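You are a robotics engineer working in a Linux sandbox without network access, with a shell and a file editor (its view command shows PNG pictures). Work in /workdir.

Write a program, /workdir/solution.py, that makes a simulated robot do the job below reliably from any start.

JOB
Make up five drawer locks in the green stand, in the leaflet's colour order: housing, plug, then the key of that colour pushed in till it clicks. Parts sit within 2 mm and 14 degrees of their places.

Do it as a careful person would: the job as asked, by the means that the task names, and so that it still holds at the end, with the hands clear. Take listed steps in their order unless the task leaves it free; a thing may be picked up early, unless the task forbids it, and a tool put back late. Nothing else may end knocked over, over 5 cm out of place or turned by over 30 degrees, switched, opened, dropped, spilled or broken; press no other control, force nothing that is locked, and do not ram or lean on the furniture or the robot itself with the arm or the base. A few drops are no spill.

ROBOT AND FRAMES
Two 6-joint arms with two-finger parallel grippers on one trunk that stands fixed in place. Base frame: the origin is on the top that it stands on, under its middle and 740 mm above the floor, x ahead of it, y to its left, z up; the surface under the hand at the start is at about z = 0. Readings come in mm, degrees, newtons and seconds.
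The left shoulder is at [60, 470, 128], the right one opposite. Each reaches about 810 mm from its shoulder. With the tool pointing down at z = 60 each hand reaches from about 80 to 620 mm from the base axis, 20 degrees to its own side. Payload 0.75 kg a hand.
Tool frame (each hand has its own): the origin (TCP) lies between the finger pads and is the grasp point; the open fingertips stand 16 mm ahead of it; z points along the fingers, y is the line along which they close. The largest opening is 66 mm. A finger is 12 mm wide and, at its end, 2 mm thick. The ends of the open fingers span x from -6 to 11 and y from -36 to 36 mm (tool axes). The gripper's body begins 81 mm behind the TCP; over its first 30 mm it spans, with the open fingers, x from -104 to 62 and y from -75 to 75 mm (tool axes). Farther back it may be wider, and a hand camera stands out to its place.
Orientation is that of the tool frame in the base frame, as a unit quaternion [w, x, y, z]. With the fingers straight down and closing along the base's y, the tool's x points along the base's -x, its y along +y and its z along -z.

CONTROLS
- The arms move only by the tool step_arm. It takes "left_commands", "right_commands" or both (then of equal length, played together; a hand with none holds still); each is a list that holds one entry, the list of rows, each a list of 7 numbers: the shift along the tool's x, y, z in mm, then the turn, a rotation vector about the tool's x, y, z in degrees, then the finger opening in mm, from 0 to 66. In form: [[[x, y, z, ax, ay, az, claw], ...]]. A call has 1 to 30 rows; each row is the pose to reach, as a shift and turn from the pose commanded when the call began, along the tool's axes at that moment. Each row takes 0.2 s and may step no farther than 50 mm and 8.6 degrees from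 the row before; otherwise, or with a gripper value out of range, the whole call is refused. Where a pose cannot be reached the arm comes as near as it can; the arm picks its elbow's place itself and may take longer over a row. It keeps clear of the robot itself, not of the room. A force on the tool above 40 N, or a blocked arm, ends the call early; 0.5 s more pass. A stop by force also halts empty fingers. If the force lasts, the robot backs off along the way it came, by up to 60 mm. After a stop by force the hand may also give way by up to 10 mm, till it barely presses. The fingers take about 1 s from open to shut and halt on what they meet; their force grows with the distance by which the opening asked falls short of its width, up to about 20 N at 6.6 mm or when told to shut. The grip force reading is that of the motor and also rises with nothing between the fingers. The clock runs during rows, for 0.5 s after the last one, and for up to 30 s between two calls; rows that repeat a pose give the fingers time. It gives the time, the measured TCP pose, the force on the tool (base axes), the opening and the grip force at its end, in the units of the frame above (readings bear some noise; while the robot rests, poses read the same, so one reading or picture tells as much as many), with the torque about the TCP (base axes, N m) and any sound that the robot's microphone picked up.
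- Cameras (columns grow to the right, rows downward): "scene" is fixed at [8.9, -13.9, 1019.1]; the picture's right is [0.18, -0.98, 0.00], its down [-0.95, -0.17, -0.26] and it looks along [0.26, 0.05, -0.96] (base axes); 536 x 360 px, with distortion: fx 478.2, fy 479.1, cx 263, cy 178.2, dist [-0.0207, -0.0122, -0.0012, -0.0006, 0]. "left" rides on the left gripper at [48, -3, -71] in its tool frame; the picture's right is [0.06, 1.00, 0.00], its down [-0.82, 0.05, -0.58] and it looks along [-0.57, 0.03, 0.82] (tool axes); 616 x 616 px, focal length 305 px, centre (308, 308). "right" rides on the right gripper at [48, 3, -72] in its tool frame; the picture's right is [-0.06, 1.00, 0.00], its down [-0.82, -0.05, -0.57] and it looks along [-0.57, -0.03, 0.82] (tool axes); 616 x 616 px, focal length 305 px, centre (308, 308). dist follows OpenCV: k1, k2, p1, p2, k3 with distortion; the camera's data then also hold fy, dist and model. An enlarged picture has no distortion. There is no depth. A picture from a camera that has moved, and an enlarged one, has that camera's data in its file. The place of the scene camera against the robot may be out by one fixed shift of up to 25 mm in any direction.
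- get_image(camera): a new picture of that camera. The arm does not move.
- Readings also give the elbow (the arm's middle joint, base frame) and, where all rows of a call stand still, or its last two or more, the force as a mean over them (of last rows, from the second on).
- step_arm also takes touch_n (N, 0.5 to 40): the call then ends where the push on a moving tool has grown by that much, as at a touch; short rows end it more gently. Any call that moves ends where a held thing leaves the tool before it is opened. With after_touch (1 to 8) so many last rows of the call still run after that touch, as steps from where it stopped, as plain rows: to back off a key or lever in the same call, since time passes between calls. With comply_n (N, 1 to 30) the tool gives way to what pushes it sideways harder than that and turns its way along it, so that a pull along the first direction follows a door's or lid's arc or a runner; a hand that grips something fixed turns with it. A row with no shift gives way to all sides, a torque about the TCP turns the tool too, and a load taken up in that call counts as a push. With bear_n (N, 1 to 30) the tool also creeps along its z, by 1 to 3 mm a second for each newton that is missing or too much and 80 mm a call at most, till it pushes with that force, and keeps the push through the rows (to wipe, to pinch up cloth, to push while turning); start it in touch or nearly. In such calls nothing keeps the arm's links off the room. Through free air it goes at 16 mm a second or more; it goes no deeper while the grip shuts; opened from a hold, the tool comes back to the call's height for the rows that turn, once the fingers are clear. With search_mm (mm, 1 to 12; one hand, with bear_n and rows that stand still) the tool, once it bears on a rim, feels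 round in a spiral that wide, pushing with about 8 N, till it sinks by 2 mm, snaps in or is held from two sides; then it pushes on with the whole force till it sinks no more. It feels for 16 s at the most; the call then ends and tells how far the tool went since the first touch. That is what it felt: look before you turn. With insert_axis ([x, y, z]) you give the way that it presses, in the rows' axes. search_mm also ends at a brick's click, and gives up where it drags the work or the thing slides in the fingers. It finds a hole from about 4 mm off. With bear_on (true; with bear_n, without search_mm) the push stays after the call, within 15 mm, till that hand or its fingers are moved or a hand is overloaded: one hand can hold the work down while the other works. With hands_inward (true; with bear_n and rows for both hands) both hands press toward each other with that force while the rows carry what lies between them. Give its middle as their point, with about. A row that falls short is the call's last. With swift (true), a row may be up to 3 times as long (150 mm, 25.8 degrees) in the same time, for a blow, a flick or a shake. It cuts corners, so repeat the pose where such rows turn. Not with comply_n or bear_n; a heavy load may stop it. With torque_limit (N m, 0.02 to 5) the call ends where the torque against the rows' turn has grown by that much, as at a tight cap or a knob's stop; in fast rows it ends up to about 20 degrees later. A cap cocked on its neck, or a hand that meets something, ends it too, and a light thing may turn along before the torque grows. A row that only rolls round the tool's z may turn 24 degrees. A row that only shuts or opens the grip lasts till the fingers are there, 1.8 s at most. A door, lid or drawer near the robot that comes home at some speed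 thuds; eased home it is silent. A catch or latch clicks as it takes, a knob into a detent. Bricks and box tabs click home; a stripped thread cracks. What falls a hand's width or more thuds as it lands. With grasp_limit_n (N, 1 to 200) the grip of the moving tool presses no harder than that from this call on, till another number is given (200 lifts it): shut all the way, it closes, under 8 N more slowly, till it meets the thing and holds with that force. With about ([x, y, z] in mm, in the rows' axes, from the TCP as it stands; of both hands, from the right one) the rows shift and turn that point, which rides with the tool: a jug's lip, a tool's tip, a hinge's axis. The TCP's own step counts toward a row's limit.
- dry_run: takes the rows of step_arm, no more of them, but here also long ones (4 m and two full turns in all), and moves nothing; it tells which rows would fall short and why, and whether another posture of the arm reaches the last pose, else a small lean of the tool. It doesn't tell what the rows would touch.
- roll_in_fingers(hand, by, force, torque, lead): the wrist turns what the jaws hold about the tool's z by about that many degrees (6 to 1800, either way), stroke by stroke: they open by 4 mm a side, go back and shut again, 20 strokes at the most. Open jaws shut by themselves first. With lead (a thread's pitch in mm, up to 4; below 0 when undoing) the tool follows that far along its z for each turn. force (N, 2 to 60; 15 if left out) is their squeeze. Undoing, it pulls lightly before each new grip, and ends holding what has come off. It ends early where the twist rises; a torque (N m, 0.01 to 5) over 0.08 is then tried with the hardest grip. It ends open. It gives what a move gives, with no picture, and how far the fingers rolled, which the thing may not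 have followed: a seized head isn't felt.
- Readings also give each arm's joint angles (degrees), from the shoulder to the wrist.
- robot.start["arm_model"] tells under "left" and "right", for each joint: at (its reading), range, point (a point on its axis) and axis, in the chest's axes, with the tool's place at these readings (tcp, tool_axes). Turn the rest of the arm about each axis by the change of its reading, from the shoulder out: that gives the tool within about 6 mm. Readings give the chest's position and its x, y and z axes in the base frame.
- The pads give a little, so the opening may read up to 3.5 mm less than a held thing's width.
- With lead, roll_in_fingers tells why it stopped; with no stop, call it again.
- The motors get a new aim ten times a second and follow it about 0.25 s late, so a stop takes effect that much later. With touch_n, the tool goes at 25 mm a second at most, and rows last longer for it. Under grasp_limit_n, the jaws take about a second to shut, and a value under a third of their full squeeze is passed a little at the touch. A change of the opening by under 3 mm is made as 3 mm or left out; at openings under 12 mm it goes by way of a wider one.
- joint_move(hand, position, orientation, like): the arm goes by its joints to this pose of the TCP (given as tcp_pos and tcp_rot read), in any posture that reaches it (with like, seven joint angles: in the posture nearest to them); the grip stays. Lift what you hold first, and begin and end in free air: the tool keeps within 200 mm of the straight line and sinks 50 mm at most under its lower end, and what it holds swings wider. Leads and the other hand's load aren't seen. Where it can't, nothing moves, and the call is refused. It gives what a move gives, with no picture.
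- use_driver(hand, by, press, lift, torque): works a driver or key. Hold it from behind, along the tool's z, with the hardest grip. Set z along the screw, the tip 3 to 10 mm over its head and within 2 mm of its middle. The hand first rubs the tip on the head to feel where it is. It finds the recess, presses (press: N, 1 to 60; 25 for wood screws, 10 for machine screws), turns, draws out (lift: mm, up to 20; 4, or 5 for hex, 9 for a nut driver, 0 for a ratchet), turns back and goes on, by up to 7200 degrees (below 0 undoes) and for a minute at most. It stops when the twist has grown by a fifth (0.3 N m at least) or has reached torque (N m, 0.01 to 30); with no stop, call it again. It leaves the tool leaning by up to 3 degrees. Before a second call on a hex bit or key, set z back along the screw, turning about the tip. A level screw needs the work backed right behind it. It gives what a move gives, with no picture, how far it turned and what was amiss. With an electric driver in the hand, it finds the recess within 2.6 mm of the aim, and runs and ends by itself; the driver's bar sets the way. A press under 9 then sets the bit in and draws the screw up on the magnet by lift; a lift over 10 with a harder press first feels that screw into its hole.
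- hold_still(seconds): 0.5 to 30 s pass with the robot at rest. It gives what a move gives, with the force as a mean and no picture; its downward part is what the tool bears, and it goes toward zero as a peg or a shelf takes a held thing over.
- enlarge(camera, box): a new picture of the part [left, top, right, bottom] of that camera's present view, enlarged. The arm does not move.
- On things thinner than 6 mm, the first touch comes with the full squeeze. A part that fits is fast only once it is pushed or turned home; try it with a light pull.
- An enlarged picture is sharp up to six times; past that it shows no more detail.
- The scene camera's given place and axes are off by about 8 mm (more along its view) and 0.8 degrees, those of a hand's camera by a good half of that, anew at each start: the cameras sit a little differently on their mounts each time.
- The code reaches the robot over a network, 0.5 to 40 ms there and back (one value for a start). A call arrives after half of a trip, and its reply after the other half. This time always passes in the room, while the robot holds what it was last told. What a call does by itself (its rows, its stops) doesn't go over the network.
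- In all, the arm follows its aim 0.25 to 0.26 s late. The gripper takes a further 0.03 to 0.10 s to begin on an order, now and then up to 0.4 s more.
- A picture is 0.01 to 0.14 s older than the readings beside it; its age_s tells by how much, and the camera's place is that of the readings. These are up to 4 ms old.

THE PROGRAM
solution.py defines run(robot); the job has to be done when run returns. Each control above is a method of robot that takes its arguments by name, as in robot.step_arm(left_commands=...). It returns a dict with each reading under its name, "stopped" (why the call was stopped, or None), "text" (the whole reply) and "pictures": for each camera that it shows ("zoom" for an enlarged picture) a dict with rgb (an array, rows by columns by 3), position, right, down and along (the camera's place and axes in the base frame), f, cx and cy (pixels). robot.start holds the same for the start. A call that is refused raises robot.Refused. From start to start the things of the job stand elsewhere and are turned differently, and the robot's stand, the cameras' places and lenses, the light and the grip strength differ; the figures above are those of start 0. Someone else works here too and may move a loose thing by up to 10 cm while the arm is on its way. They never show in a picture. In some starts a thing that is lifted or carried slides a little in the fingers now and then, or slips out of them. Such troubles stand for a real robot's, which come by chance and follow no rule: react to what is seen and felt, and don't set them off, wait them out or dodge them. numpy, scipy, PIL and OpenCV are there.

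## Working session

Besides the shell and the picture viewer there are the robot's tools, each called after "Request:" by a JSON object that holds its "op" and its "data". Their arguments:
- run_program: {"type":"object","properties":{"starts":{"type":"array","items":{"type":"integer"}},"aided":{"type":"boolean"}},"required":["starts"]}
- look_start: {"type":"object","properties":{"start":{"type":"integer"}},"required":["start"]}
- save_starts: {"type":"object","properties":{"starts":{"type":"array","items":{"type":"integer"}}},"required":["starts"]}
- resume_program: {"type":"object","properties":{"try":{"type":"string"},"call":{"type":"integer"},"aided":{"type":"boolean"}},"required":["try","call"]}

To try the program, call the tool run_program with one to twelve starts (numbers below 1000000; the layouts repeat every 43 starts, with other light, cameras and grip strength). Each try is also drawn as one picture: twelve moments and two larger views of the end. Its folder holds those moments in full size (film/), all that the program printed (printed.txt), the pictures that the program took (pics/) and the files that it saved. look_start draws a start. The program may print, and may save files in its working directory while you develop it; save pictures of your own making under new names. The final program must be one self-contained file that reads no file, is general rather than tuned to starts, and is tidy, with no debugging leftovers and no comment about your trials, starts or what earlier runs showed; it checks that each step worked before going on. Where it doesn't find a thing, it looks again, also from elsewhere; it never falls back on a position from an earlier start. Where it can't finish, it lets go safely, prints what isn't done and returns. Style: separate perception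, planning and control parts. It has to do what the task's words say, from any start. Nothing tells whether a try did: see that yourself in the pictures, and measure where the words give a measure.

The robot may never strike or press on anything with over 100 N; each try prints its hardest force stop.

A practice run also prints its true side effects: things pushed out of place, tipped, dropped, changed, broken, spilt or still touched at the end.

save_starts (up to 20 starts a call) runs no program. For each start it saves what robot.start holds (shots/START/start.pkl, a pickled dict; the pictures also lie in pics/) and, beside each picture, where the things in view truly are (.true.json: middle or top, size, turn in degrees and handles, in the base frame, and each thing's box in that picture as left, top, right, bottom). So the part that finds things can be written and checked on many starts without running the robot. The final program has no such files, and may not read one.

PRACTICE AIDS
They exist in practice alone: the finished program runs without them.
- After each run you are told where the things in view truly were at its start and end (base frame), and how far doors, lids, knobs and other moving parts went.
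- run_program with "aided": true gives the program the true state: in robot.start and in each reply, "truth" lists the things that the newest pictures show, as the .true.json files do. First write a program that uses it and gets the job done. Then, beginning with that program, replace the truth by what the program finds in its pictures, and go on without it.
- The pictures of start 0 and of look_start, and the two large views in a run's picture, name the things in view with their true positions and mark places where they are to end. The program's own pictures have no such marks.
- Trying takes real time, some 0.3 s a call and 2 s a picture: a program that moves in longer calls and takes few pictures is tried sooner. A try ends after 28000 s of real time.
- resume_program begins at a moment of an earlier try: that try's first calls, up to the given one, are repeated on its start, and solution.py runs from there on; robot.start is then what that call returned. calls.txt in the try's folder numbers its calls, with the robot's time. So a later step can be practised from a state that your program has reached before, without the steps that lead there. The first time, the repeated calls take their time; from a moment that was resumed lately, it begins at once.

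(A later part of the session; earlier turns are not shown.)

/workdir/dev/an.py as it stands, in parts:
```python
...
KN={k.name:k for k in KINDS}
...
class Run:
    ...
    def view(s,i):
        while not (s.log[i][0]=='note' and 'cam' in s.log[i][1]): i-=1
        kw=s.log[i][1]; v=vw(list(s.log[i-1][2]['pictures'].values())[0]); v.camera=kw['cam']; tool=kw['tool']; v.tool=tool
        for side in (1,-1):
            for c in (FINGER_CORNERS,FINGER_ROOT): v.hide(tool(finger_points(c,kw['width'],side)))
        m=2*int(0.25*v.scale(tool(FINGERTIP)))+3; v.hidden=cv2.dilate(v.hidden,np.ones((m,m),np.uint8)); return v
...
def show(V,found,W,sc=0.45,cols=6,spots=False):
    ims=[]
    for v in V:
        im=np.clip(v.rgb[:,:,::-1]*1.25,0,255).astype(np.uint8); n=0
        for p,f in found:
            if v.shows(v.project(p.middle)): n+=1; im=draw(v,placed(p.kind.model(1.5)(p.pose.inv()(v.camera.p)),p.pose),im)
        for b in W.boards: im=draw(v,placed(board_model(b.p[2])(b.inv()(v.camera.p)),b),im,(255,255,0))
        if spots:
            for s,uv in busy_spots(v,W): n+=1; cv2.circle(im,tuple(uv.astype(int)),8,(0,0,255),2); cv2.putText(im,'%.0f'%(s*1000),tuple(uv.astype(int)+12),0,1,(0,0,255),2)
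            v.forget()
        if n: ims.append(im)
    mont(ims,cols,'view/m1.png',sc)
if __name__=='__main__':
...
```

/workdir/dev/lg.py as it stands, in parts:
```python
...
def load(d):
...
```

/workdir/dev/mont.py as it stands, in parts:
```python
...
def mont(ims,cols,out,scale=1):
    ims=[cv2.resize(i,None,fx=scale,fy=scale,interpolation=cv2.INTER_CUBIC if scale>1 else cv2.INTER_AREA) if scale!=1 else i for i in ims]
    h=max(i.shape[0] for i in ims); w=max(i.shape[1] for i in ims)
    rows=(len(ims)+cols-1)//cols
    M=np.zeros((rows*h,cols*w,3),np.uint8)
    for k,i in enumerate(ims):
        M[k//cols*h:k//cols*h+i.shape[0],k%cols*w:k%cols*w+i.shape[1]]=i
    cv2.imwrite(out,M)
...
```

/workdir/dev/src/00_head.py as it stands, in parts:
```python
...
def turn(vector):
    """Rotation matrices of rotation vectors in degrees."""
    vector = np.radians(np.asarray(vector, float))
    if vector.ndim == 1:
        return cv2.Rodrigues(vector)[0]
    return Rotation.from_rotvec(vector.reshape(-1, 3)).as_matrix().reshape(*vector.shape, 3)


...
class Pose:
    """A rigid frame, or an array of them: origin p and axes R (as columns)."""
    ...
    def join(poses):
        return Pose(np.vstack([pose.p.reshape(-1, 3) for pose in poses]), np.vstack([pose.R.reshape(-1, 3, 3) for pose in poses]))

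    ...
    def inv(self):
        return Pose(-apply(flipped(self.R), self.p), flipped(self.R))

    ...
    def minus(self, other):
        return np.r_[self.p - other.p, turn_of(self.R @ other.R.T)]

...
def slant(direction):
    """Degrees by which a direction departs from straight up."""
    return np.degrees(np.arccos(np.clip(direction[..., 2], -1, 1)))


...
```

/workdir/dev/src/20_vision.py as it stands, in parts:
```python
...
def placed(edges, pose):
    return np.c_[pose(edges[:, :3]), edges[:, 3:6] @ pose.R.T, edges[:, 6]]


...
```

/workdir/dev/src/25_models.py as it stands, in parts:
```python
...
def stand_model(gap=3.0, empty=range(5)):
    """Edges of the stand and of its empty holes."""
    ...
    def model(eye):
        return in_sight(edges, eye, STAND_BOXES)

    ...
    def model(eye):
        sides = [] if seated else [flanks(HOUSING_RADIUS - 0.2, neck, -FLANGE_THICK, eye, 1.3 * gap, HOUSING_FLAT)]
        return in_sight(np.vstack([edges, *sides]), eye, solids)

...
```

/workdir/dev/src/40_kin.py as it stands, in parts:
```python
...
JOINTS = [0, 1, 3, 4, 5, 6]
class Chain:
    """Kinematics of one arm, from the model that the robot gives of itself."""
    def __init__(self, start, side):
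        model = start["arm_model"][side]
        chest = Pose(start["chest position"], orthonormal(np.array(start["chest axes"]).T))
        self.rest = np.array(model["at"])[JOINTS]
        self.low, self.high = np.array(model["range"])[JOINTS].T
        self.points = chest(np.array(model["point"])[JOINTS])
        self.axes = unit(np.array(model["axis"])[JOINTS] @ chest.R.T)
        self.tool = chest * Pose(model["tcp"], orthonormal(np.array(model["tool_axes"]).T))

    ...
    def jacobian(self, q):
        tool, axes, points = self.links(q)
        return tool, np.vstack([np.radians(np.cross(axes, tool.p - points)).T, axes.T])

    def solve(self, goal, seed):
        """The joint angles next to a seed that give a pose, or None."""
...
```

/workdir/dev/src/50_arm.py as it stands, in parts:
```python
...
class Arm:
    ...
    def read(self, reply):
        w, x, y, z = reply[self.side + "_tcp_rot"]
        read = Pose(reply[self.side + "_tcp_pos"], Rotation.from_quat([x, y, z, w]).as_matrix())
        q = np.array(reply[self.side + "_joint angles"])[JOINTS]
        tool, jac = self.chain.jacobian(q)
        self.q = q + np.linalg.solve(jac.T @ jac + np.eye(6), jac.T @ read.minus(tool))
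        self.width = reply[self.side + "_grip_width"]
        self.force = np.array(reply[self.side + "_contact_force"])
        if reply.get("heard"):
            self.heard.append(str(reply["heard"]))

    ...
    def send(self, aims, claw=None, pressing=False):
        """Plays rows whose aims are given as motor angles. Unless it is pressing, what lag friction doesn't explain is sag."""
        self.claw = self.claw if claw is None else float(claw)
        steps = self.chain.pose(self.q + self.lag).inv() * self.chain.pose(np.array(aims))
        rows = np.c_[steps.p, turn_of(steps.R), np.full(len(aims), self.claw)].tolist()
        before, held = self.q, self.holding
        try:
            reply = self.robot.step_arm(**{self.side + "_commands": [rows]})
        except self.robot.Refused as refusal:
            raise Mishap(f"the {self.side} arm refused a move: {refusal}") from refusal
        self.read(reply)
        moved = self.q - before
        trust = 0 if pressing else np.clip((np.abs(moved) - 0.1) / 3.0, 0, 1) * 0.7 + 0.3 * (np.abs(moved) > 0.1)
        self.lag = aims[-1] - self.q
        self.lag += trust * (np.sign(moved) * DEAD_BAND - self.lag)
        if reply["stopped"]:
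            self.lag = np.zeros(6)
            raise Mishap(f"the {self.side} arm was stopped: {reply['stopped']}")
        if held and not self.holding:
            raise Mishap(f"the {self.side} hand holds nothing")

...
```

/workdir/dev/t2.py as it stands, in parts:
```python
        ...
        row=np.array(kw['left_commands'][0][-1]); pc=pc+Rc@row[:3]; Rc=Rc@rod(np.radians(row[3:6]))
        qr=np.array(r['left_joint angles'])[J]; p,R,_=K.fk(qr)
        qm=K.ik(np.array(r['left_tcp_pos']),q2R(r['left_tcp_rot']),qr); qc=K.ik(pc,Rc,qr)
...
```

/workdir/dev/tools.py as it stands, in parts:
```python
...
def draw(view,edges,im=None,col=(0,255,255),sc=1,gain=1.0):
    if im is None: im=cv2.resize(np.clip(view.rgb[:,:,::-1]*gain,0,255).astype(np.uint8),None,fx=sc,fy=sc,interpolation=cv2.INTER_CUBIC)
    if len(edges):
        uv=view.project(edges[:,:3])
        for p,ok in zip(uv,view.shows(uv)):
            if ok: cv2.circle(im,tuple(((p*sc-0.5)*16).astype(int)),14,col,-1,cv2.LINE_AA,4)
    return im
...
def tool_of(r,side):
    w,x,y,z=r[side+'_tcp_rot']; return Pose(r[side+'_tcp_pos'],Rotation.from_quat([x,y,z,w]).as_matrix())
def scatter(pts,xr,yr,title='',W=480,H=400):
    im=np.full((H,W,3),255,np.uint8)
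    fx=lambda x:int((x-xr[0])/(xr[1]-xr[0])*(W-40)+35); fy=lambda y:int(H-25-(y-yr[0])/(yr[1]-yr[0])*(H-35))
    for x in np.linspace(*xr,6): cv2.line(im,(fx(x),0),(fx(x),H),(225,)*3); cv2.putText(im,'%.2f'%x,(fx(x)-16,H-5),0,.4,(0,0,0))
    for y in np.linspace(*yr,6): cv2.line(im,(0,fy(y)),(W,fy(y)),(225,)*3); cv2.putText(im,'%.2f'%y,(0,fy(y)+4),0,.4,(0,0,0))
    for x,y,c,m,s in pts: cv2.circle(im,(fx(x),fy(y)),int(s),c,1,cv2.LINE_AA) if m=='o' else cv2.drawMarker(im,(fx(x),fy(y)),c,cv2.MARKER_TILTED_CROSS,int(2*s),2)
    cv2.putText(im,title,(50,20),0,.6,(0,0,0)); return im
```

```bash
cd /workdir; export OMP_NUM_THREADS=1 OPENBLAS_NUM_THREADS=1
cat > dev/tl.py <<'E'
from an import *
R=Run(sys.argv[1]); lo=int(sys.argv[2]) if len(sys.argv)>2 else 0; hi=int(sys.argv[3]) if len(sys.argv)>3 else 10**9; V='-v' in sys.argv
f=lambda a:'('+' '.join('%.1f'%x for x in np.ravel(a))+')'; line=''; call=0; t=0
for i,(n,kw,r) in enumerate(R.log):
    if n not in('note','start'): call+=1; t=r.get('time_s',t)
    if not lo<=i<=hi: continue
    s=None
    if r.get('stopped'): s='STOP '+r['stopped'][:60]
    if r.get('heard'): s='<%s>'%r['heard']
    if n=='note':
        if 'pick' in kw: s='\n%d c%d t%d PICK %s %s c%.0f %s lean%.0f'%(i,call,t,kw['kind'],kw['side'][0],kw['cost'],f(kw['part'].p),slant(-kw['pick'].R[:,2]))
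        elif 'inspected' in kw: s='saw['+' '.join('%s%s%.0f/%.0f'%(k[0],(c or '-')[0],100*su,np.linalg.norm(p.p-kw['inspected'].p)) for k,c,p,su in kw['found'])+']'
        elif 'second' in kw: s='2nd%.0f%s'%(100*kw['score'],f(kw['shift']))
        elif 'grasp' in kw: s='g'+f(kw['grasp'][:3])
        elif 'held' in kw: s='H%.0f'%(100*kw['score'])+(f(kw['held'].minus(kw['guess'])) if V or np.abs(kw['held'].minus(kw['guess'])).max()>3 else '')
        elif 'place' in kw: s='%s c%.0f'%('SEAT' if kw['is_seat'] else 'REST'+f(kw['place'].p),kw['cost'])
        elif 'refit' in kw: s='S%.0f'%(100*kw['score'])+(f(kw['refit'].minus(kw['guess'])[:3]) if V else '')
        elif 'peck' in kw: s='peck%.1f%s'%(kw['depth'],f(kw['peck'][:2]))
        elif 'driven' in kw: s='drv%.1f'%kw['driven'][2]
        elif 'down' in kw: s='down'+f(kw['down'][:3])
        elif 'seated' in kw: s='IN%.0f/%.0f%s'%(100*kw['score'],100*kw['support'],f(kw['off'][[0,1,2,5]]))
        elif 'mishap' in kw: s='\n%d !!%s'%(i,kw['mishap'])
        elif 'surveyed' in kw: s='\n%d SURVEY %d parts %d boards'%(i,len(kw['surveyed']),len(kw['boards']))
        elif 'creep' in kw and V: s='\n   cr%s F%s sh%.1f'%(f(kw['creep'][:3]),f(kw['force']),kw['short'])
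    if s: print(s,end=' ')
print()
E
python3 dev/tl.py 019_start8 | cut -c1-250
```

```text
248 SURVEY 15 parts 3 boards 
249 c79 t102 PICK housing l c43 (450.9 337.6 24.0) lean5 saw[hg84/1] 
260 c81 t133 PICK housing l c32 (451.0 338.6 24.0) lean0 2nd68(0.2 -0.1 0.7) g(2.0 0.3 0.5) H53 SEAT c42 H72 S66 H76 S68 peck8.2(-0.0 -0.3) drv6.2 S71 IN76/81(-0.0 -0.0 0.2 0.6) 
323 c114 t169 PICK housing l c45 (208.0 125.8 24.0) lean1 S89 saw[hb82/2] 
336 c116 t174 PICK housing l c32 (210.0 126.5 24.0) lean0 2nd71(-0.0 -0.1 0.1) g(0.2 0.8 -1.9) H57 SEAT c45 H71 S73 H74 S75 peck5.1(-0.3 0.5) drv5.9 S75 IN74/77(-0.0 0.0 -0.0 -0.3) 
389 c142 t206 PICK housing l c60 (446.4 41.5 24.0) lean20 saw[hw87/2 hr33/68] 
406 c144 t211 PICK housing l c49 (446.6 43.3 24.0) lean20 2nd75(0.1 0.4 0.5) g(0.1 -0.5 -1.3) H74 SEAT c57 H79 S80 H77 S80 peck5.6(0.2 -0.1) drv5.6 S73 IN78/86(-0.0 0.3 -0.1 -0.1) 
464 c173 t243 PICK housing r c54 (276.2 -88.9 24.0) lean0 S62 saw[hr73/2] 
481 c177 t257 PICK housing r c44 (277.9 -89.4 24.0) lean1 2nd55(-0.1 -0.1 -0.0) g(1.2 0.7 0.9) H48 SEAT c44 H52 S66 H59(-0.0 -0.0 -0.5 -1.6 5.1 0.5) S66 peck-0.2(0.4 0.9) H60(-0.3 -0.0 0.0 -0.2 5.4 0.3) S67 peck6.6(-1.5 0.1) drv8.0 S63 IN65/75(0.2 0.
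561 c219 t306 PICK housing r c43 (392.8 0.5 24.0) lean0 saw[hy73/1] 
571 c221 t313 PICK housing r c34 (392.4 1.2 24.0) lean1 2nd60(-0.2 0.2 0.9) g(0.3 0.9 -0.4) H41 SEAT c43 H60 S58 H66 S58 peck5.2(0.2 0.0) drv6.9 S60 IN63/75(0.0 -0.0 -0.3 0.4) 
639 c255 t349 PICK plug l c44 (360.8 53.8 33.0) lean0 S66 saw[pg71/1] 
651 c258 t357 PICK plug l c36 (361.2 55.1 33.0) lean1 2nd62(0.4 0.2 -0.8) g(0.8 0.3 -2.4) H63 SEAT c48 H63 S69 H68 S70 peck11.5(0.3 0.1) drv8.1 S59 IN87/89(0.4 0.4 -1.1 -1.5) 
721 c293 t394 PICK plug l c131 (248.4 -38.7 7.9) lean44 S82 saw[pb69/4] 
732 c295 t402 PICK plug l c134 (251.4 -37.2 6.6) lean41 2nd63(-0.1 -0.2 0.1) g(10.5 3.7 -0.3) H58(-3.0 0.1 4.1 1.0 5.1 0.1) REST(170.0 -180.0 33.0) c111 H57 down(-1.1 -1.5 -1.6) 
772 c318 t434 PICK plug r c38 (169.0 -181.5 33.1) lean1 saw[pb62/1] 
781 c321 t443 PICK plug r c27 (168.2 -181.0 33.0) lean1 2nd56(-0.1 0.1 -1.2) g(0.2 -0.1 -0.9) H53 SEAT c41 H60 S55 H57 S52 peck11.5(0.0 0.0) drv4.3 S55 IN71/77(0.1 0.5 -2.1 -0.6) 
847 c355 t479 PICK plug r c40 (258.3 26.1 33.0) lean0 S62 saw[pw61/0 pr65/44] 
859 c357 t482 PICK plug r c58 (258.1 26.4 33.0) lean10 S64 saw[pw67/1 pr71/45] 
876 c359 t488 PICK plug l cinf (258.2 25.1 33.0) lean90 
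881 !!no grasp fits a plug 
1014 SURVEY 6 parts 3 boards 
1015 c400 t518 PICK plug r c40 (258.7 25.1 33.0) lean0 S62 saw[pw62/1 pr67/44] 
1029 c403 t540 PICK plug r c56 (258.2 26.2 33.0) lean10 S64 saw[pw62/1 pr72/45] 
1043 c405 t545 PICK plug r c39 (258.0 25.2 33.0) lean10 2nd52(0.0 -0.2 0.6) g(-0.6 -0.7 -1.8) H54 SEAT c47 H50 S63 H57 S65 peck11.6(0.4 0.4) drv8.7 S53 IN52/57(0.3 -0.9 0.9 -3.7) 
1107 c437 t579 PICK plug r c40 (224.2 -3.0 33.0) lean1 saw[pr70/0] 
1116 c439 t583 PICK plug r c27 (224.5 -3.2 33.0) lean1 2nd57(0.2 -0.1 -0.5) g(0.0 -0.6 -3.5) H61 SEAT c43 H58 S51 H59 S50 peck12.2(-0.0 -0.1) drv8.2 S53 IN71/77(0.1 0.8 -2.1 -0.1) 
1180 c471 t618 PICK plug l c86 (243.4 371.5 33.0) lean35 saw[py68/4] 
1192 c474 t626 PICK plug l c74 (243.0 375.1 33.0) lean34 2nd64(0.2 0.4 -0.2) g(-0.1 0.0 0.0) H69 SEAT c77 H66 S81 H69 S78 peck-3.6(-0.4 0.2) H64 S71 peck11.1(0.7 0.2) drv8.8 S67 IN82/86(0.8 0.2 -0.8 3.4) 
1268 c512 t669 PICK key r c6 (288.9 -335.4 59.0) lean1 S77 saw[kg77/1 kr76/36 kw79/36] 
1290 c515 t680 PICK key r c-4 (289.5 -335.2 59.0) lean2 2nd66(0.1 -0.0 -1.8) g(0.5 -0.6 -1.1) H75 SEAT c3 H67 S51 H67 S48 peck1.3(-0.6 0.5) H64 S50 peck6.9(0.0 0.5) <snap> drv-1.1 S51 IN69/74(-1.2 -0.2 -2.4 -1.2) 
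1493 SURVEY 4 parts 3 boards 
1494 c598 t756 PICK key r c4 (319.7 -437.4 59.0) lean1 S78 saw[p-43/57 p-33/42] 
1514 !!a key is no longer where it was seen 
1649 SURVEY 4 parts 3 boards 
1650 c642 t806 PICK key r c3 (318.3 -438.5 59.0) lean2 S78 saw[kb80/1 ky85/37] 
1666 c645 t830 PICK key r c-8 (319.2 -437.4 59.0) lean1 2nd64(0.4 -0.8 -0.7) g(-0.5 -0.7 -1.4) H58 SEAT c2 H66 S45 H62 S48 peck1.2(0.6 -0.1) H59 S48 peck1.3(-0.5 0.4) H66 S50 peck0.3(0.1 -0.4) H68 S54 peck6.2(0.3 0.3) <snap> drv-0.8 S54 IN69/74(-0.6 
1791 c711 t901 PICK key r c3 (298.8 -369.0 59.0) lean1 S77 saw[kw79/1 ky81/37] 
1803 c713 t905 PICK key r c-8 (298.5 -370.1 59.0) lean1 2nd61(0.3 0.3 -0.6) g(-0.0 0.8 -0.9) H69 SEAT c1 H64 S50 H66 S51 peck7.8(-0.1 -0.3) <snap> drv0.0 S46 IN69/68(0.1 -0.0 0.3 -0.3) 
1867 c744 t938 PICK key r c4 (279.2 -299.5 59.0) lean2 S76 saw[p-33/56] 
1897 !!a key is no longer where it was seen 
2009 SURVEY 1 parts 3 boards 
2010 c787 t974 PICK key r c3 (279.6 -301.0 59.0) lean1 S76 saw[p-40/26 p-47/55] 
2035 !!a key is no longer where it was seen 
2148 SURVEY 2 parts 3 boards 
2149 c831 t1027 PICK key r c4 (281.2 -299.2 59.0) lean2 S77 saw[p-41/26 p-41/56] 
2176 !!a key is no longer where it was seen 
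2308 SURVEY 2 parts 3 boards 
2309 c875 t1084 PICK key r c3 (280.3 -299.2 59.0) lean1 S77 saw[kr73/1] 
2323 c878 t1121 PICK key r c-8 (280.2 -300.4 59.0) lean1 2nd66(-0.0 0.8 -1.8) g(0.2 -1.7 -0.5) H77 SEAT c2 H67 S49 H68 S48 peck1.4(0.3 -0.1) H66 S50 peck6.4(-0.8 0.6) <snap> drv-1.2 S49 IN74/76(-0.2 0.1 -0.2 0.2) 
2424 c930 t1173 PICK key r c6 (309.4 -403.5 59.0) lean3 S80 saw[p-53/25] 
2442 !!a key is no longer where it was seen 
2551 SURVEY 0 parts 3 boards 
2666 SURVEY 1 parts 3 boards 
2667 c1010 t1254 PICK key r c4 (309.7 -403.0 59.0) lean1 S75 saw[ky80/2] 
2681 c1012 t1276 PICK key r c-6 (308.5 -404.7 59.0) lean2 2nd66(-0.1 0.2 -1.4) g(-0.1 0.4 -1.6) H80 SEAT c3 H64 S56 H68 S57 peck0.8(0.4 -0.4) H59 S56 peck6.1(0.3 0.4) <snap> drv0.3 S49 IN72/75(-0.5 -0.2 -0.7 -0.4) S51 IN64/73(-0.0 1.5 -2.1 -0.6) S58 
```

```bash
cd /workdir; export OMP_NUM_THREADS=1 OPENBLAS_NUM_THREADS=1
cat > dev/pv.py <<'E'
# show the pictures before given note indices with the fitted models
from an import *
R=Run(sys.argv[1]); ims=[]; ids=[int(a) for a in sys.argv[2:] if a.isdigit()]
for i in ids:
    v=R.view(i); im=np.clip(v.rgb[:,:,::-1]*1.3,0,255).astype(np.uint8); im[v.hidden>0]//=2
    j=i
    while 'cam' not in R.log[j][1]: j-=1
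    j+=1; kind=None
    for k in range(j,0,-1):
        if R.log[k][0]=='note' and 'pick' in R.log[k][1]: kind=KN[R.log[k][1]['kind']]; break
    def dr(kind,p,seated=False,col=(0,255,255)):
        if '-n' not in sys.argv: draw(v,placed(kind.model(1.5,seated=seated)(p.inv()(v.camera.p)),p),im,col)
    st=None
    while j<len(R.log) and R.log[j][0]=='note':
        kw=R.log[j][1]; j+=1
        if 'found' in kw:
            for k,c,p,s in kw['found']: dr(KN[k],p)
            dr(kind,kw['inspected'],col=(255,0,255))
        if 'second' in kw: dr(kind,kw['second'])
        if 'held' in kw: dr(kind,v.tool*kw['held'])
        if 'refit' in kw and abs(kw['refit'].p[2]-44)<6: st=kw['refit']; draw(v,placed(stand_model()(st.inv()(v.camera.p)),st),im,(255,255,0))
        if 'seated' in kw and st: dr(KN[kw['kind']],st*kw['seated'],True)
    cv2.putText(im,str(i),(5,25),0,.8,(0,0,255),2); ims.append(im)
mont(ims,min(len(ims),3 if len(ims)!=4 else 2) if len(ims)<7 else 4,'view/m1.png',.8 if len(ims)<7 else .65)
E
python3 dev/pv.py 019_start8 1514 1897 2035 2442 1289 1665
```

```text
(no output)
```

View /workdir/view/m1.png

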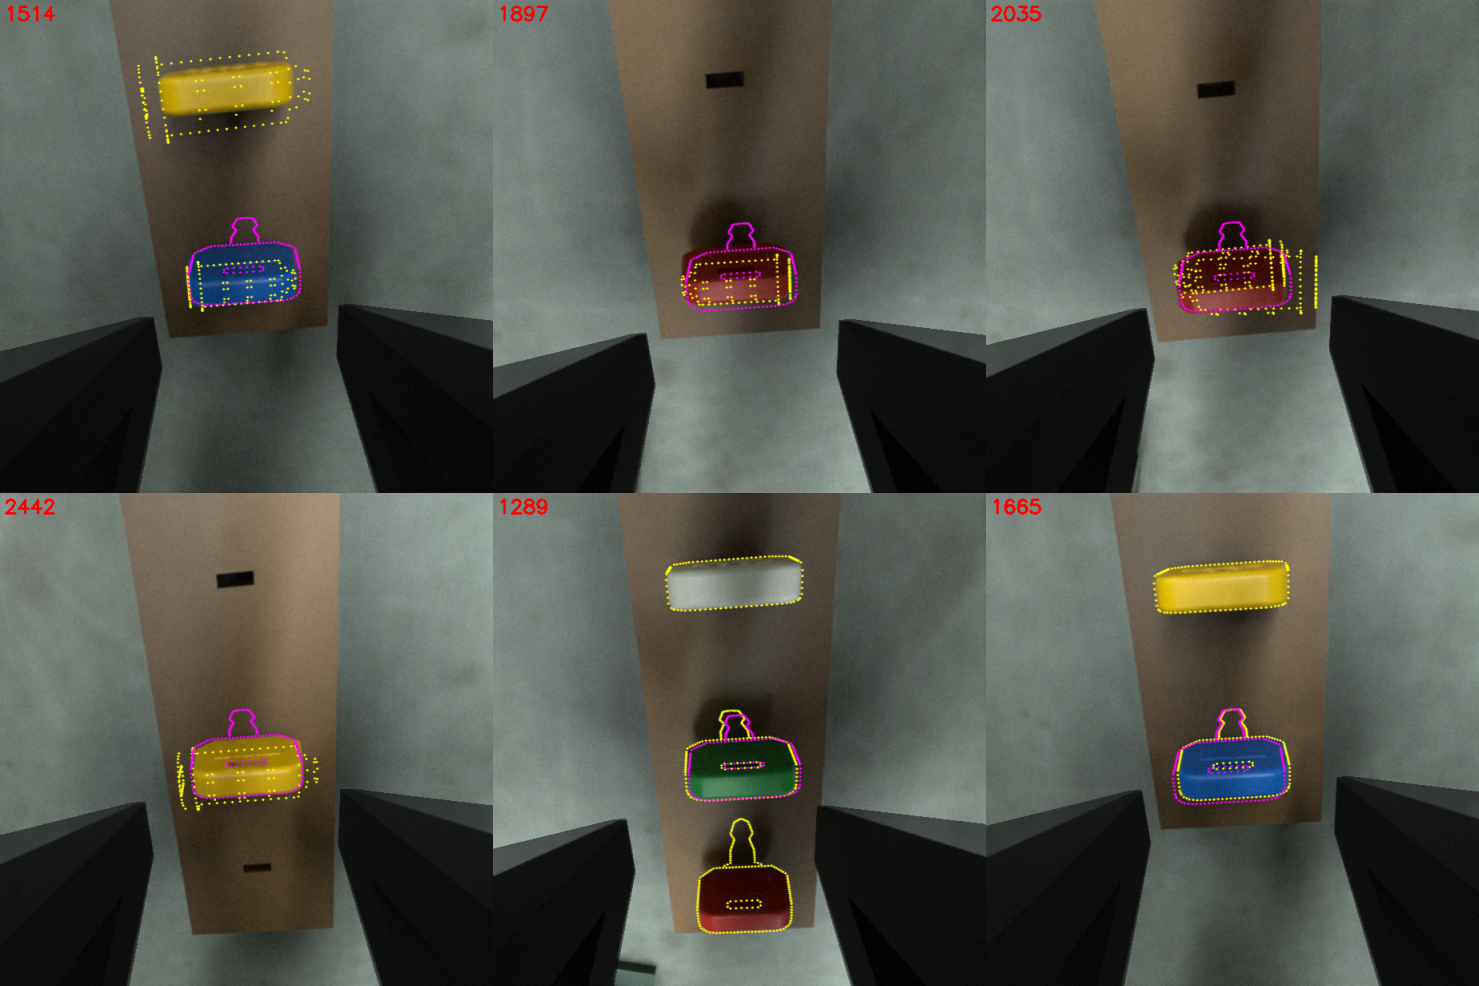

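```bash
cd /workdir; export OMP_NUM_THREADS=1 OPENBLAS_NUM_THREADS=1
python3 dev/tl.py 019_start1 | cut -c1-250 | grep -v key | head -48
```

```text
274 SURVEY 15 parts 3 boards 
275 c83 t103 PICK housing l c46 (427.4 396.6 24.0) lean5 saw[hg80/1] 
285 c85 t135 PICK housing l c34 (427.9 397.4 24.0) lean0 2nd63(-0.4 0.0 0.8) g(-0.1 -0.2 -0.6) H45 SEAT c45 H69 S69 H69 S70 peck-0.2(0.7 -0.8) H71 S69 peck5.7(0.2 -0.5) drv7.0 S72 IN78/88(0.1 -0.1 -0.1 -0.5) 
365 c126 t179 PICK housing l c55 (160.2 370.2 24.0) lean5 saw[hw79/1 hb80/61 h-37/59] 
388 c128 t183 PICK housing l c42 (160.8 371.1 24.0) lean1 2nd72(-0.1 0.1 0.3) 
409 !!the way down to a housing is blocked 
558 SURVEY 11 parts 3 boards 
559 c177 t218 PICK housing l c43 (392.8 353.8 24.0) lean0 S63 saw[hb84/3] 
572 c180 t247 PICK housing l c32 (390.9 356.1 24.0) lean1 2nd67(0.2 0.1 1.1) g(-0.4 0.7 0.2) H63 SEAT c44 H69 S74 H71 S75 peck0.1(0.0 -0.3) H74 S76 peck5.6(0.6 0.3) drv5.8 S73 IN74/76(-0.1 -0.1 0.1 0.2) 
649 c219 t287 PICK housing l c43 (210.2 332.2 24.0) lean0 S71 saw[hw86/3] 
663 c221 t291 PICK housing l c31 (209.5 334.8 24.0) lean1 2nd78(-0.1 0.1 0.9) g(-0.2 -0.6 0.5) H57 SEAT c41 H71 S74 H70 S75 peck5.9(-0.2 0.1) drv3.9 S73 IN73/76(-0.1 -0.0 0.1 0.7) 
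728 c254 t325 PICK housing l c42 (177.8 200.4 24.0) lean1 S56 saw[hr80/1 pr80/42] 
746 c256 t328 PICK housing l c30 (178.4 201.7 24.0) lean0 2nd71(0.1 -0.0 0.1) g(-0.0 -0.0 -0.6) H53 SEAT c44 H71 S74 H73 S75 peck5.1(-0.6 -0.6) drv7.4 S69 IN72/73(0.0 0.3 -0.3 0.1) 
978 SURVEY 12 parts 3 boards 
979 c325 t386 PICK housing l c62 (160.2 371.0 24.0) lean10 saw[hy81/1] 
993 c328 t415 PICK housing l c50 (161.0 370.9 24.0) lean10 2nd66(0.0 0.0 0.5) 
1014 !!the way down to a housing is blocked 
1186 SURVEY 11 parts 3 boards 
1187 c377 t452 PICK housing l c71 (160.8 370.2 24.0) lean5 saw[hy84/1 k-35/50] 
1209 c381 t488 PICK housing l c58 (161.2 370.7 24.0) lean9 2nd74(0.0 -0.1 0.7) 
1230 !!the way down to a housing is blocked 
1367 SURVEY 8 parts 3 boards 
1548 SURVEY 12 parts 3 boards 
1549 c468 t570 PICK housing l c69 (160.6 371.0 24.0) lean10 saw[hy79/0] 
1560 c470 t597 PICK housing l c58 (160.6 371.3 24.0) lean10 
1572 !!the way down to a housing is blocked 
1746 SURVEY 11 parts 3 boards 
1747 c515 t630 PICK housing l c73 (160.7 369.9 24.0) lean12 saw[hy77/1] 
1759 c518 t662 PICK housing l c59 (160.7 371.0 24.0) lean10 
1771 !!the way down to a housing is blocked 
1906 SURVEY 8 parts 3 boards 
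2085 SURVEY 12 parts 3 boards 
2086 c600 t737 PICK housing l c69 (160.5 370.8 24.0) lean9 saw[hy79/0] 
2098 c602 t765 PICK housing l c58 (160.6 371.3 24.0) lean10 
2110 !!the way down to a housing is blocked 
2281 SURVEY 11 parts 3 boards 
2282 c647 t797 PICK housing l c79 (160.6 370.2 23.9) lean23 saw[hy77/1] 
2294 c650 t832 PICK housing l c64 (161.0 371.5 24.0) lean20 
2306 !!the way down to a housing is blocked 
2443 SURVEY 9 parts 3 boards 
2444 c695 t865 PICK plug l c41 (253.3 209.2 33.0) lean0 S71 S82 saw[pg74/1 pr69/42] 
2464 c698 t892 PICK plug l c29 (254.1 209.8 33.0) lean1 2nd66(0.1 -0.2 -0.7) g(0.4 -0.2 1.8) H62 SEAT c39 H65 S71 H71 S68 peck12.2(0.1 -0.0) drv3.2 S66 IN79/82(-0.1 0.7 -1.6 0.9) 
2533 c733 t930 PICK plug l c40 (400.5 449.8 33.0) lean0 saw[pb76/1] 
2542 c735 t935 PICK plug l c28 (400.1 450.9 33.0) lean0 2nd67(-0.1 -0.1 -0.2) g(-0.6 0.6 -0.7) H72 SEAT c41 H66 S70 H70 S69 peck12.5(0.5 0.5) drv6.3 S74 IN79/82(0.0 0.4 -1.0 0.1) 
2612 c770 t971 PICK plug l c40 (404.2 40.5 33.0) lean0 saw[pw67/1] 
2621 c772 t975 PICK plug l c28 (405.2 40.3 33.0) lean0 2nd68(-0.4 0.3 0.5) g(0.4 -0.5 0.6) H63 SEAT c39 H69 S75 H71 S73 peck13.8(-0.2 -0.2) drv4.7 S67 IN75/71(-0.0 0.4 -0.3 -0.6) 
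2685 c804 t1007 PICK plug l c40 (216.7 188.0 33.0) lean1 S63 S88 saw[pr74/0 py68/41] 
```

```bash
cd /workdir; export OMP_NUM_THREADS=1 OPENBLAS_NUM_THREADS=1
python3 dev/tl.py 019_start1 388 410 -v| cut -c1-200;python3 dev/tl.py 019_start1 1560 1572 -v| cut -c1-200; python3 dev/tl.py 019_start1 285 364 -v| cut -c1-200; python3 dev/tl.py 019_start8 1666 1790 -v| cut -c1-160 | head -50
```

```text
388 c128 t183 PICK housing l c42 (160.8 371.1 24.0) lean1 
   cr(0.2 0.1 5.5) F(0.9 0.1 2.8) sh0.5 
   cr(-0.1 -0.1 -0.8) F(0.6 -0.3 3.3) sh-0.8 2nd72(-0.1 0.1 0.3) 
   cr(-0.3 -0.1 10.7) F(-0.8 0.1 1.9) sh3.2 
   cr(-0.5 0.5 9.9) F(-1.3 0.4 3.8) sh4.2 
   cr(-0.5 0.5 9.9) F(-1.0 0.9 1.6) sh9.2 
   cr(-0.5 0.6 9.8) F(0.0 0.9 2.4) sh14.1 
409 !!the way down to a housing is blocked 

1560 c470 t597 PICK housing l c58 (160.6 371.3 24.0) lean10 
   cr(1.6 -2.4 18.9) F(0.2 0.2 2.9) sh8.5 
   cr(1.6 -2.3 18.5) F(0.6 -0.2 3.3) sh8.6 
   cr(1.5 -2.2 18.4) F(1.4 0.1 2.7) sh17.5 
1572 !!the way down to a housing is blocked 

285 c85 t135 PICK housing l c34 (427.9 397.4 24.0) lean0 
   cr(-0.2 0.7 7.2) F(0.9 0.2 2.1) sh-0.7 
   cr(0.2 -0.2 -0.6) F(1.1 0.0 3.2) sh-0.6 2nd63(-0.4 0.0 0.8) 
   cr(-0.0 0.0 6.7) F(0.2 -0.4 1.7) sh-0.5 
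   cr(0.1 -0.0 1.0) F(1.2 0.3 2.9) sh-0.7 
   cr(-0.1 -0.2 -0.9) F(-0.3 -0.4 2.1) sh-0.9 g(-0.1 -0.2 -0.6) H45(-0.0 0.1 -0.2 0.1 -0.1 -0.2) SEAT c45 H69(0.1 0.0 -0.2 0.3 0.5 -0.1) S69(0.1 -0.1 0.1) H69(-0.0 0.0 0.0 0.0 0.0 -0.1) S70(-0.0 -0.0 
   cr(0.4 -0.9 7.9) F(-2.2 4.9 0.4) sh0.6 
   cr(0.5 -1.5 6.6) F(0.9 -0.5 7.5) sh0.7 
   cr(0.4 -1.3 6.5) F(-0.7 2.1 5.9) sh1.9 
   cr(0.5 -0.9 5.8) F(2.4 -3.4 9.2) sh3.2 
   cr(0.7 -0.8 5.7) F(-0.5 -1.6 15.1) sh5.1 peck-0.2(0.7 -0.8) H71(0.0 0.0 -0.4 2.1 -1.8 0.1) S69(0.2 0.2 -0.1) 
   cr(-0.8 -0.8 6.2) F(-0.7 0.4 1.1) sh-1.4 
   cr(0.0 -1.3 5.8) F(-0.4 -1.3 9.3) sh1.6 
   cr(0.2 -0.0 3.5) F(2.2 -3.3 2.8) sh1.3 
   cr(0.2 -0.5 0.8) F(-0.2 -1.4 2.6) sh-0.7 
   cr(0.2 -0.5 -0.2) F(0.6 -1.3 2.9) sh0.0 peck5.7(0.2 -0.5) 
   cr(0.2 0.1 4.3) F(0.1 -0.9 1.9) sh0.5 
   cr(0.3 0.3 -0.5) F(-0.3 -0.6 2.1) sh-0.8 drv7.0 S72(0.1 0.2 -0.3) IN78/88(0.1 -0.1 -0.1 -0.5) 

1666 c645 t830 PICK key r c-8 (319.2 -437.4 59.0) lean1 
   cr(-1.2 0.3 8.0) F(1.2 0.8 2.7) sh0.7 
   cr(-0.8 -0.5 -0.8) F(1.4 0.5 2.7) sh-0.8 2nd64(0.4 -0.8 -0.7) 
   cr(0.0 -2.2 6.7) F(0.7 -0.1 3.2) sh-1.2 
   cr(0.2 -0.5 2.4) F(0.9 -0.5 2.3) sh0.7 
   cr(0.7 0.8 0.3) F(1.7 1.3 3.3) sh0.3 g(-0.5 -0.7 -1.4) H58(-0.4 -0.5 0.1 -1.8 0.5 0.4) SEAT c2 H66(-0.5 -0.0 0.8 -0.2 0.3 -0.2) S45(-0.5 -1.2 0.3) H62(0.2 -0
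   cr(0.2 -1.4 8.6) F(1.9 0.3 1.3) sh-2.5 
   cr(0.3 -1.6 5.2) F(0.0 0.4 4.8) sh-1.4 
   cr(0.5 0.3 5.3) F(0.5 1.2 9.2) sh2.2 
   cr(0.4 0.2 5.4) F(-1.5 -4.6 5.5) sh4.3 
   cr(0.6 -0.1 5.3) F(0.9 1.8 13.3) sh6.2 peck1.2(0.6 -0.1) H59(-0.9 0.0 0.3 0.0 2.6 0.1) S48(-0.4 -1.3 0.0) 
   cr(0.7 -0.2 9.4) F(0.6 1.0 2.5) sh-0.5 
   cr(-1.0 -0.8 5.0) F(4.2 8.6 2.0) sh-2.3 
   cr(-1.0 -0.4 5.1) F(-0.9 0.0 7.9) sh2.1 
   cr(-0.7 -0.1 5.2) F(-5.9 -7.7 4.9) sh4.2 
   cr(-0.5 0.4 5.2) F(-5.7 -7.5 8.0) sh6.1 peck1.3(-0.5 0.4) H66(0.1 -0.0 -1.1 -0.0 1.4 0.0) S50(-0.5 -1.4 0.7) 
   cr(0.3 -0.8 7.3) F(-0.2 -1.3 0.9) sh-1.1 
   cr(0.1 -0.6 6.2) F(-1.6 -2.3 7.1) sh0.9 
   cr(0.1 -0.4 6.2) F(-3.0 -5.7 8.3) sh2.9 peck0.3(0.1 -0.4) H68(-0.7 0.0 1.2 0.0 0.6 -0.0) S54(-0.6 -1.3 0.4) 
   cr(0.6 1.7 11.5) F(3.8 8.5 0.4) sh0.6 
   cr(-0.4 -0.2 7.6) F(2.8 6.3 -2.1) sh-1.9 
   cr(-0.6 -0.1 4.3) F(-3.1 -3.8 0.4) sh-1.3 
   cr(0.4 1.3 3.5) F(4.8 8.6 0.6) sh1.3 
   cr(0.3 0.3 0.3) F(4.6 10.6 -0.4) sh0.1 peck6.2(0.3 0.3) 
   cr(0.0 0.0 12.2) F(0.0 1.3 3.2) sh0.2 
   cr(0.4 0.5 7.7) F(0.5 1.3 3.3) sh1.4 
   cr(0.6 0.1 3.4) F(0.6 1.7 5.7) sh1.7 
   cr(0.4 0.0 -0.3) F(0.0 1.9 6.0) sh-0.3 
   cr(0.3 0.4 9.0) F(0.5 2.0 6.1) sh-0.2 <snap> 
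   cr(0.5 0.3 6.2) F(1.6 3.9 6.7) sh-0.3 drv-0.8 S54(-0.4 -1.2 0.9) IN69/74(-0.6 -0.0 -0.9 0.0) 
```

```bash
cd /workdir; export OMP_NUM_THREADS=1 OPENBLAS_NUM_THREADS=1
cat > dev/t30.py <<'E'
from an import *
R=Run('019_start1')
for n,kw,r in R.log[1566:1570]:
    if n=='step_arm': print(r['text'][:700].replace('\n',' | ')); print(r['left_joint angles']); break
st=R.log[0][2]; print(st['arm_model']['left']['range'])
R=Run(sys.argv[1]); st=R.log[0][2]; data={}
for side in ('left','right'):
    ch=Chain(st,side); cmd=tool_of(st,side); q=np.array(st[side+'_joint angles'])[JOINTS]; qc=q.copy(); rows=[]
    def qof(r):
        q=np.array(r[side+'_joint angles'])[JOINTS]; tool,jac=ch.jacobian(q); return q+np.linalg.solve(jac.T@jac+np.eye(6),jac.T@tool_of(r,side).minus(tool))
    q=qof(st)
    for i,(n,kw,r) in enumerate(R.log):
        if n=='step_arm' and side+'_commands' in kw and 'refused' not in r:
            row=np.array(kw[side+'_commands'][0][-1]); cmd=cmd*Pose(row[:3],turn(row[3:6])); q2=qof(r); c2=ch.solve(cmd,q2)
            if c2 is None: break
            rows.append((i,c2-qc,q2-q,c2-q2,q2,len(kw[side+'_commands'][0]))); q,qc=q2,c2
    data[side]=rows
    print(side,len(rows))
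    for k in range(0,len(rows),len(rows)//8): print('  ',rows[k][0],rows[k][3])
pickle.dump(data,open('dev/fr.pkl','wb'))
E
python3 dev/t30.py 019_start8
```

```text
time_s: 602.5 | left_tcp_pos: [166.9, 365.1, 65.8] | left_tcp_rot: [0.08, -0.578, 0.812, 0.039] | left_contact_force: [1.4, 0.1, 2.7] | left_moment: [0.1, 0.13, 0.02] | left_grip_width: 31.5 | left_finger_force: 0.1 | left_joint angles: [56.4, -28.9, 0.0, 150.4, -10.0, 63.5, 132.1] | left_elbow: [8.9, 546.8, 419.0] | left hand out of reach, approached as far as the arm can: row 1 (row 1: the arm would meet the robot's body; short by 9.0 mm and 1.0 degrees) | right_tcp_pos: [258.1, -478.7, 236.7] | right_tcp_rot: [-0.017, 0.006, 1.0, 0.018] | right_contact_force: [0.9, 0.9, -0.4] | right_moment: [0.03, 0.02, -0.03] | right_grip_width: 65.6 | right_finger_force: 0.0 | right_joint angles: [-4.4, -29.1, 0.0, 115.8, 1.9, 95.4, 
[56.4, -28.9, 0.0, 150.4, -10.0, 63.5, 132.1]
[[-175.0, 175.0], [-104.0, 70.0], [0.0, 0.0], [2.0, 178.0], [-175.0, 175.0], [-105.0, 126.0], [-175.0, 175.0]]
left 228
   2 [-0.15 -0.85  0.34  0.55 -0.05 -0.34]
   287 [-0.21 -0.1   0.3   0.13 -0.14  0.03]
   363 [-0.07 -0.39  1.23  0.2  -0.8   0.03]
   446 [-0.17  0.3   0.19  0.11 -0.54  0.16]
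   695 [ 0.06  0.19  0.39  0.48 -0.25  0.01]
   765 [ 0.23  0.98  0.39  0.8  -0.2  -0.67]
   1230 [-0.09 -0.86  1.05  0.62 -0.82 -0.44]
   1596 [ 0.16  0.33 -1.04 -0.74  0.34 -0.09]
   2572 [ 0.51  0.01 -0.3  -0.29  0.19  0.26]
right 467
   1 [ 0.69 -0.07 -0.29 -1.03  0.46  0.37]
   577 [ 0.12  0.32 -0.12  0.03  0.14  0.06]
   860 [-0.07 -1.66  0.78  0.48 -0.33 -0.28]
   1162 [ 0.16  0.35  0.43 -0.   -0.06 -0.02]
   1510 [ 0.6  -0.41 -0.8  -0.9   0.57  0.78]
   1772 [-0.19  0.34  0.79  0.38 -0.2  -0.41]
   2172 [-0.2  -0.28 -0.29 -0.23  0.33 -0.08]
   2440 [ 0.2  -0.67 -0.95 -0.76  0.87  0.72]
   2791 [-0.47 -0.91  0.15  0.38 -0.29 -0.93]
```

```bash
cd /workdir; export OMP_NUM_THREADS=1 OPENBLAS_NUM_THREADS=1
cat > dev/t31.py <<'E'
from an import *
D=pickle.load(open('dev/fr.pkl','rb')); ims=[]
for j in range(6):
    pts=[]
    for side,c in (('left',(0,0,255)),('right',(255,0,0))):
        for i,dc,dq,e,q,n in D[side]:
            pts.append((np.sign(dq[j])*abs(dq[j])**.5 if abs(dq[j])<6 else np.sign(dq[j])*2.48,e[j],c,'o' if n<=2 else 'x',2))
    ims.append(scatter(pts,(-2.5,2.5),(-2,2) if j in(1,2) else (-1.25,1.25),'J%d e vs sqrt dq'%j,600,450))
mont(ims,3,'view/m1.png',1)
E
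python3 dev/t31.py
```

```text
(no output)
```

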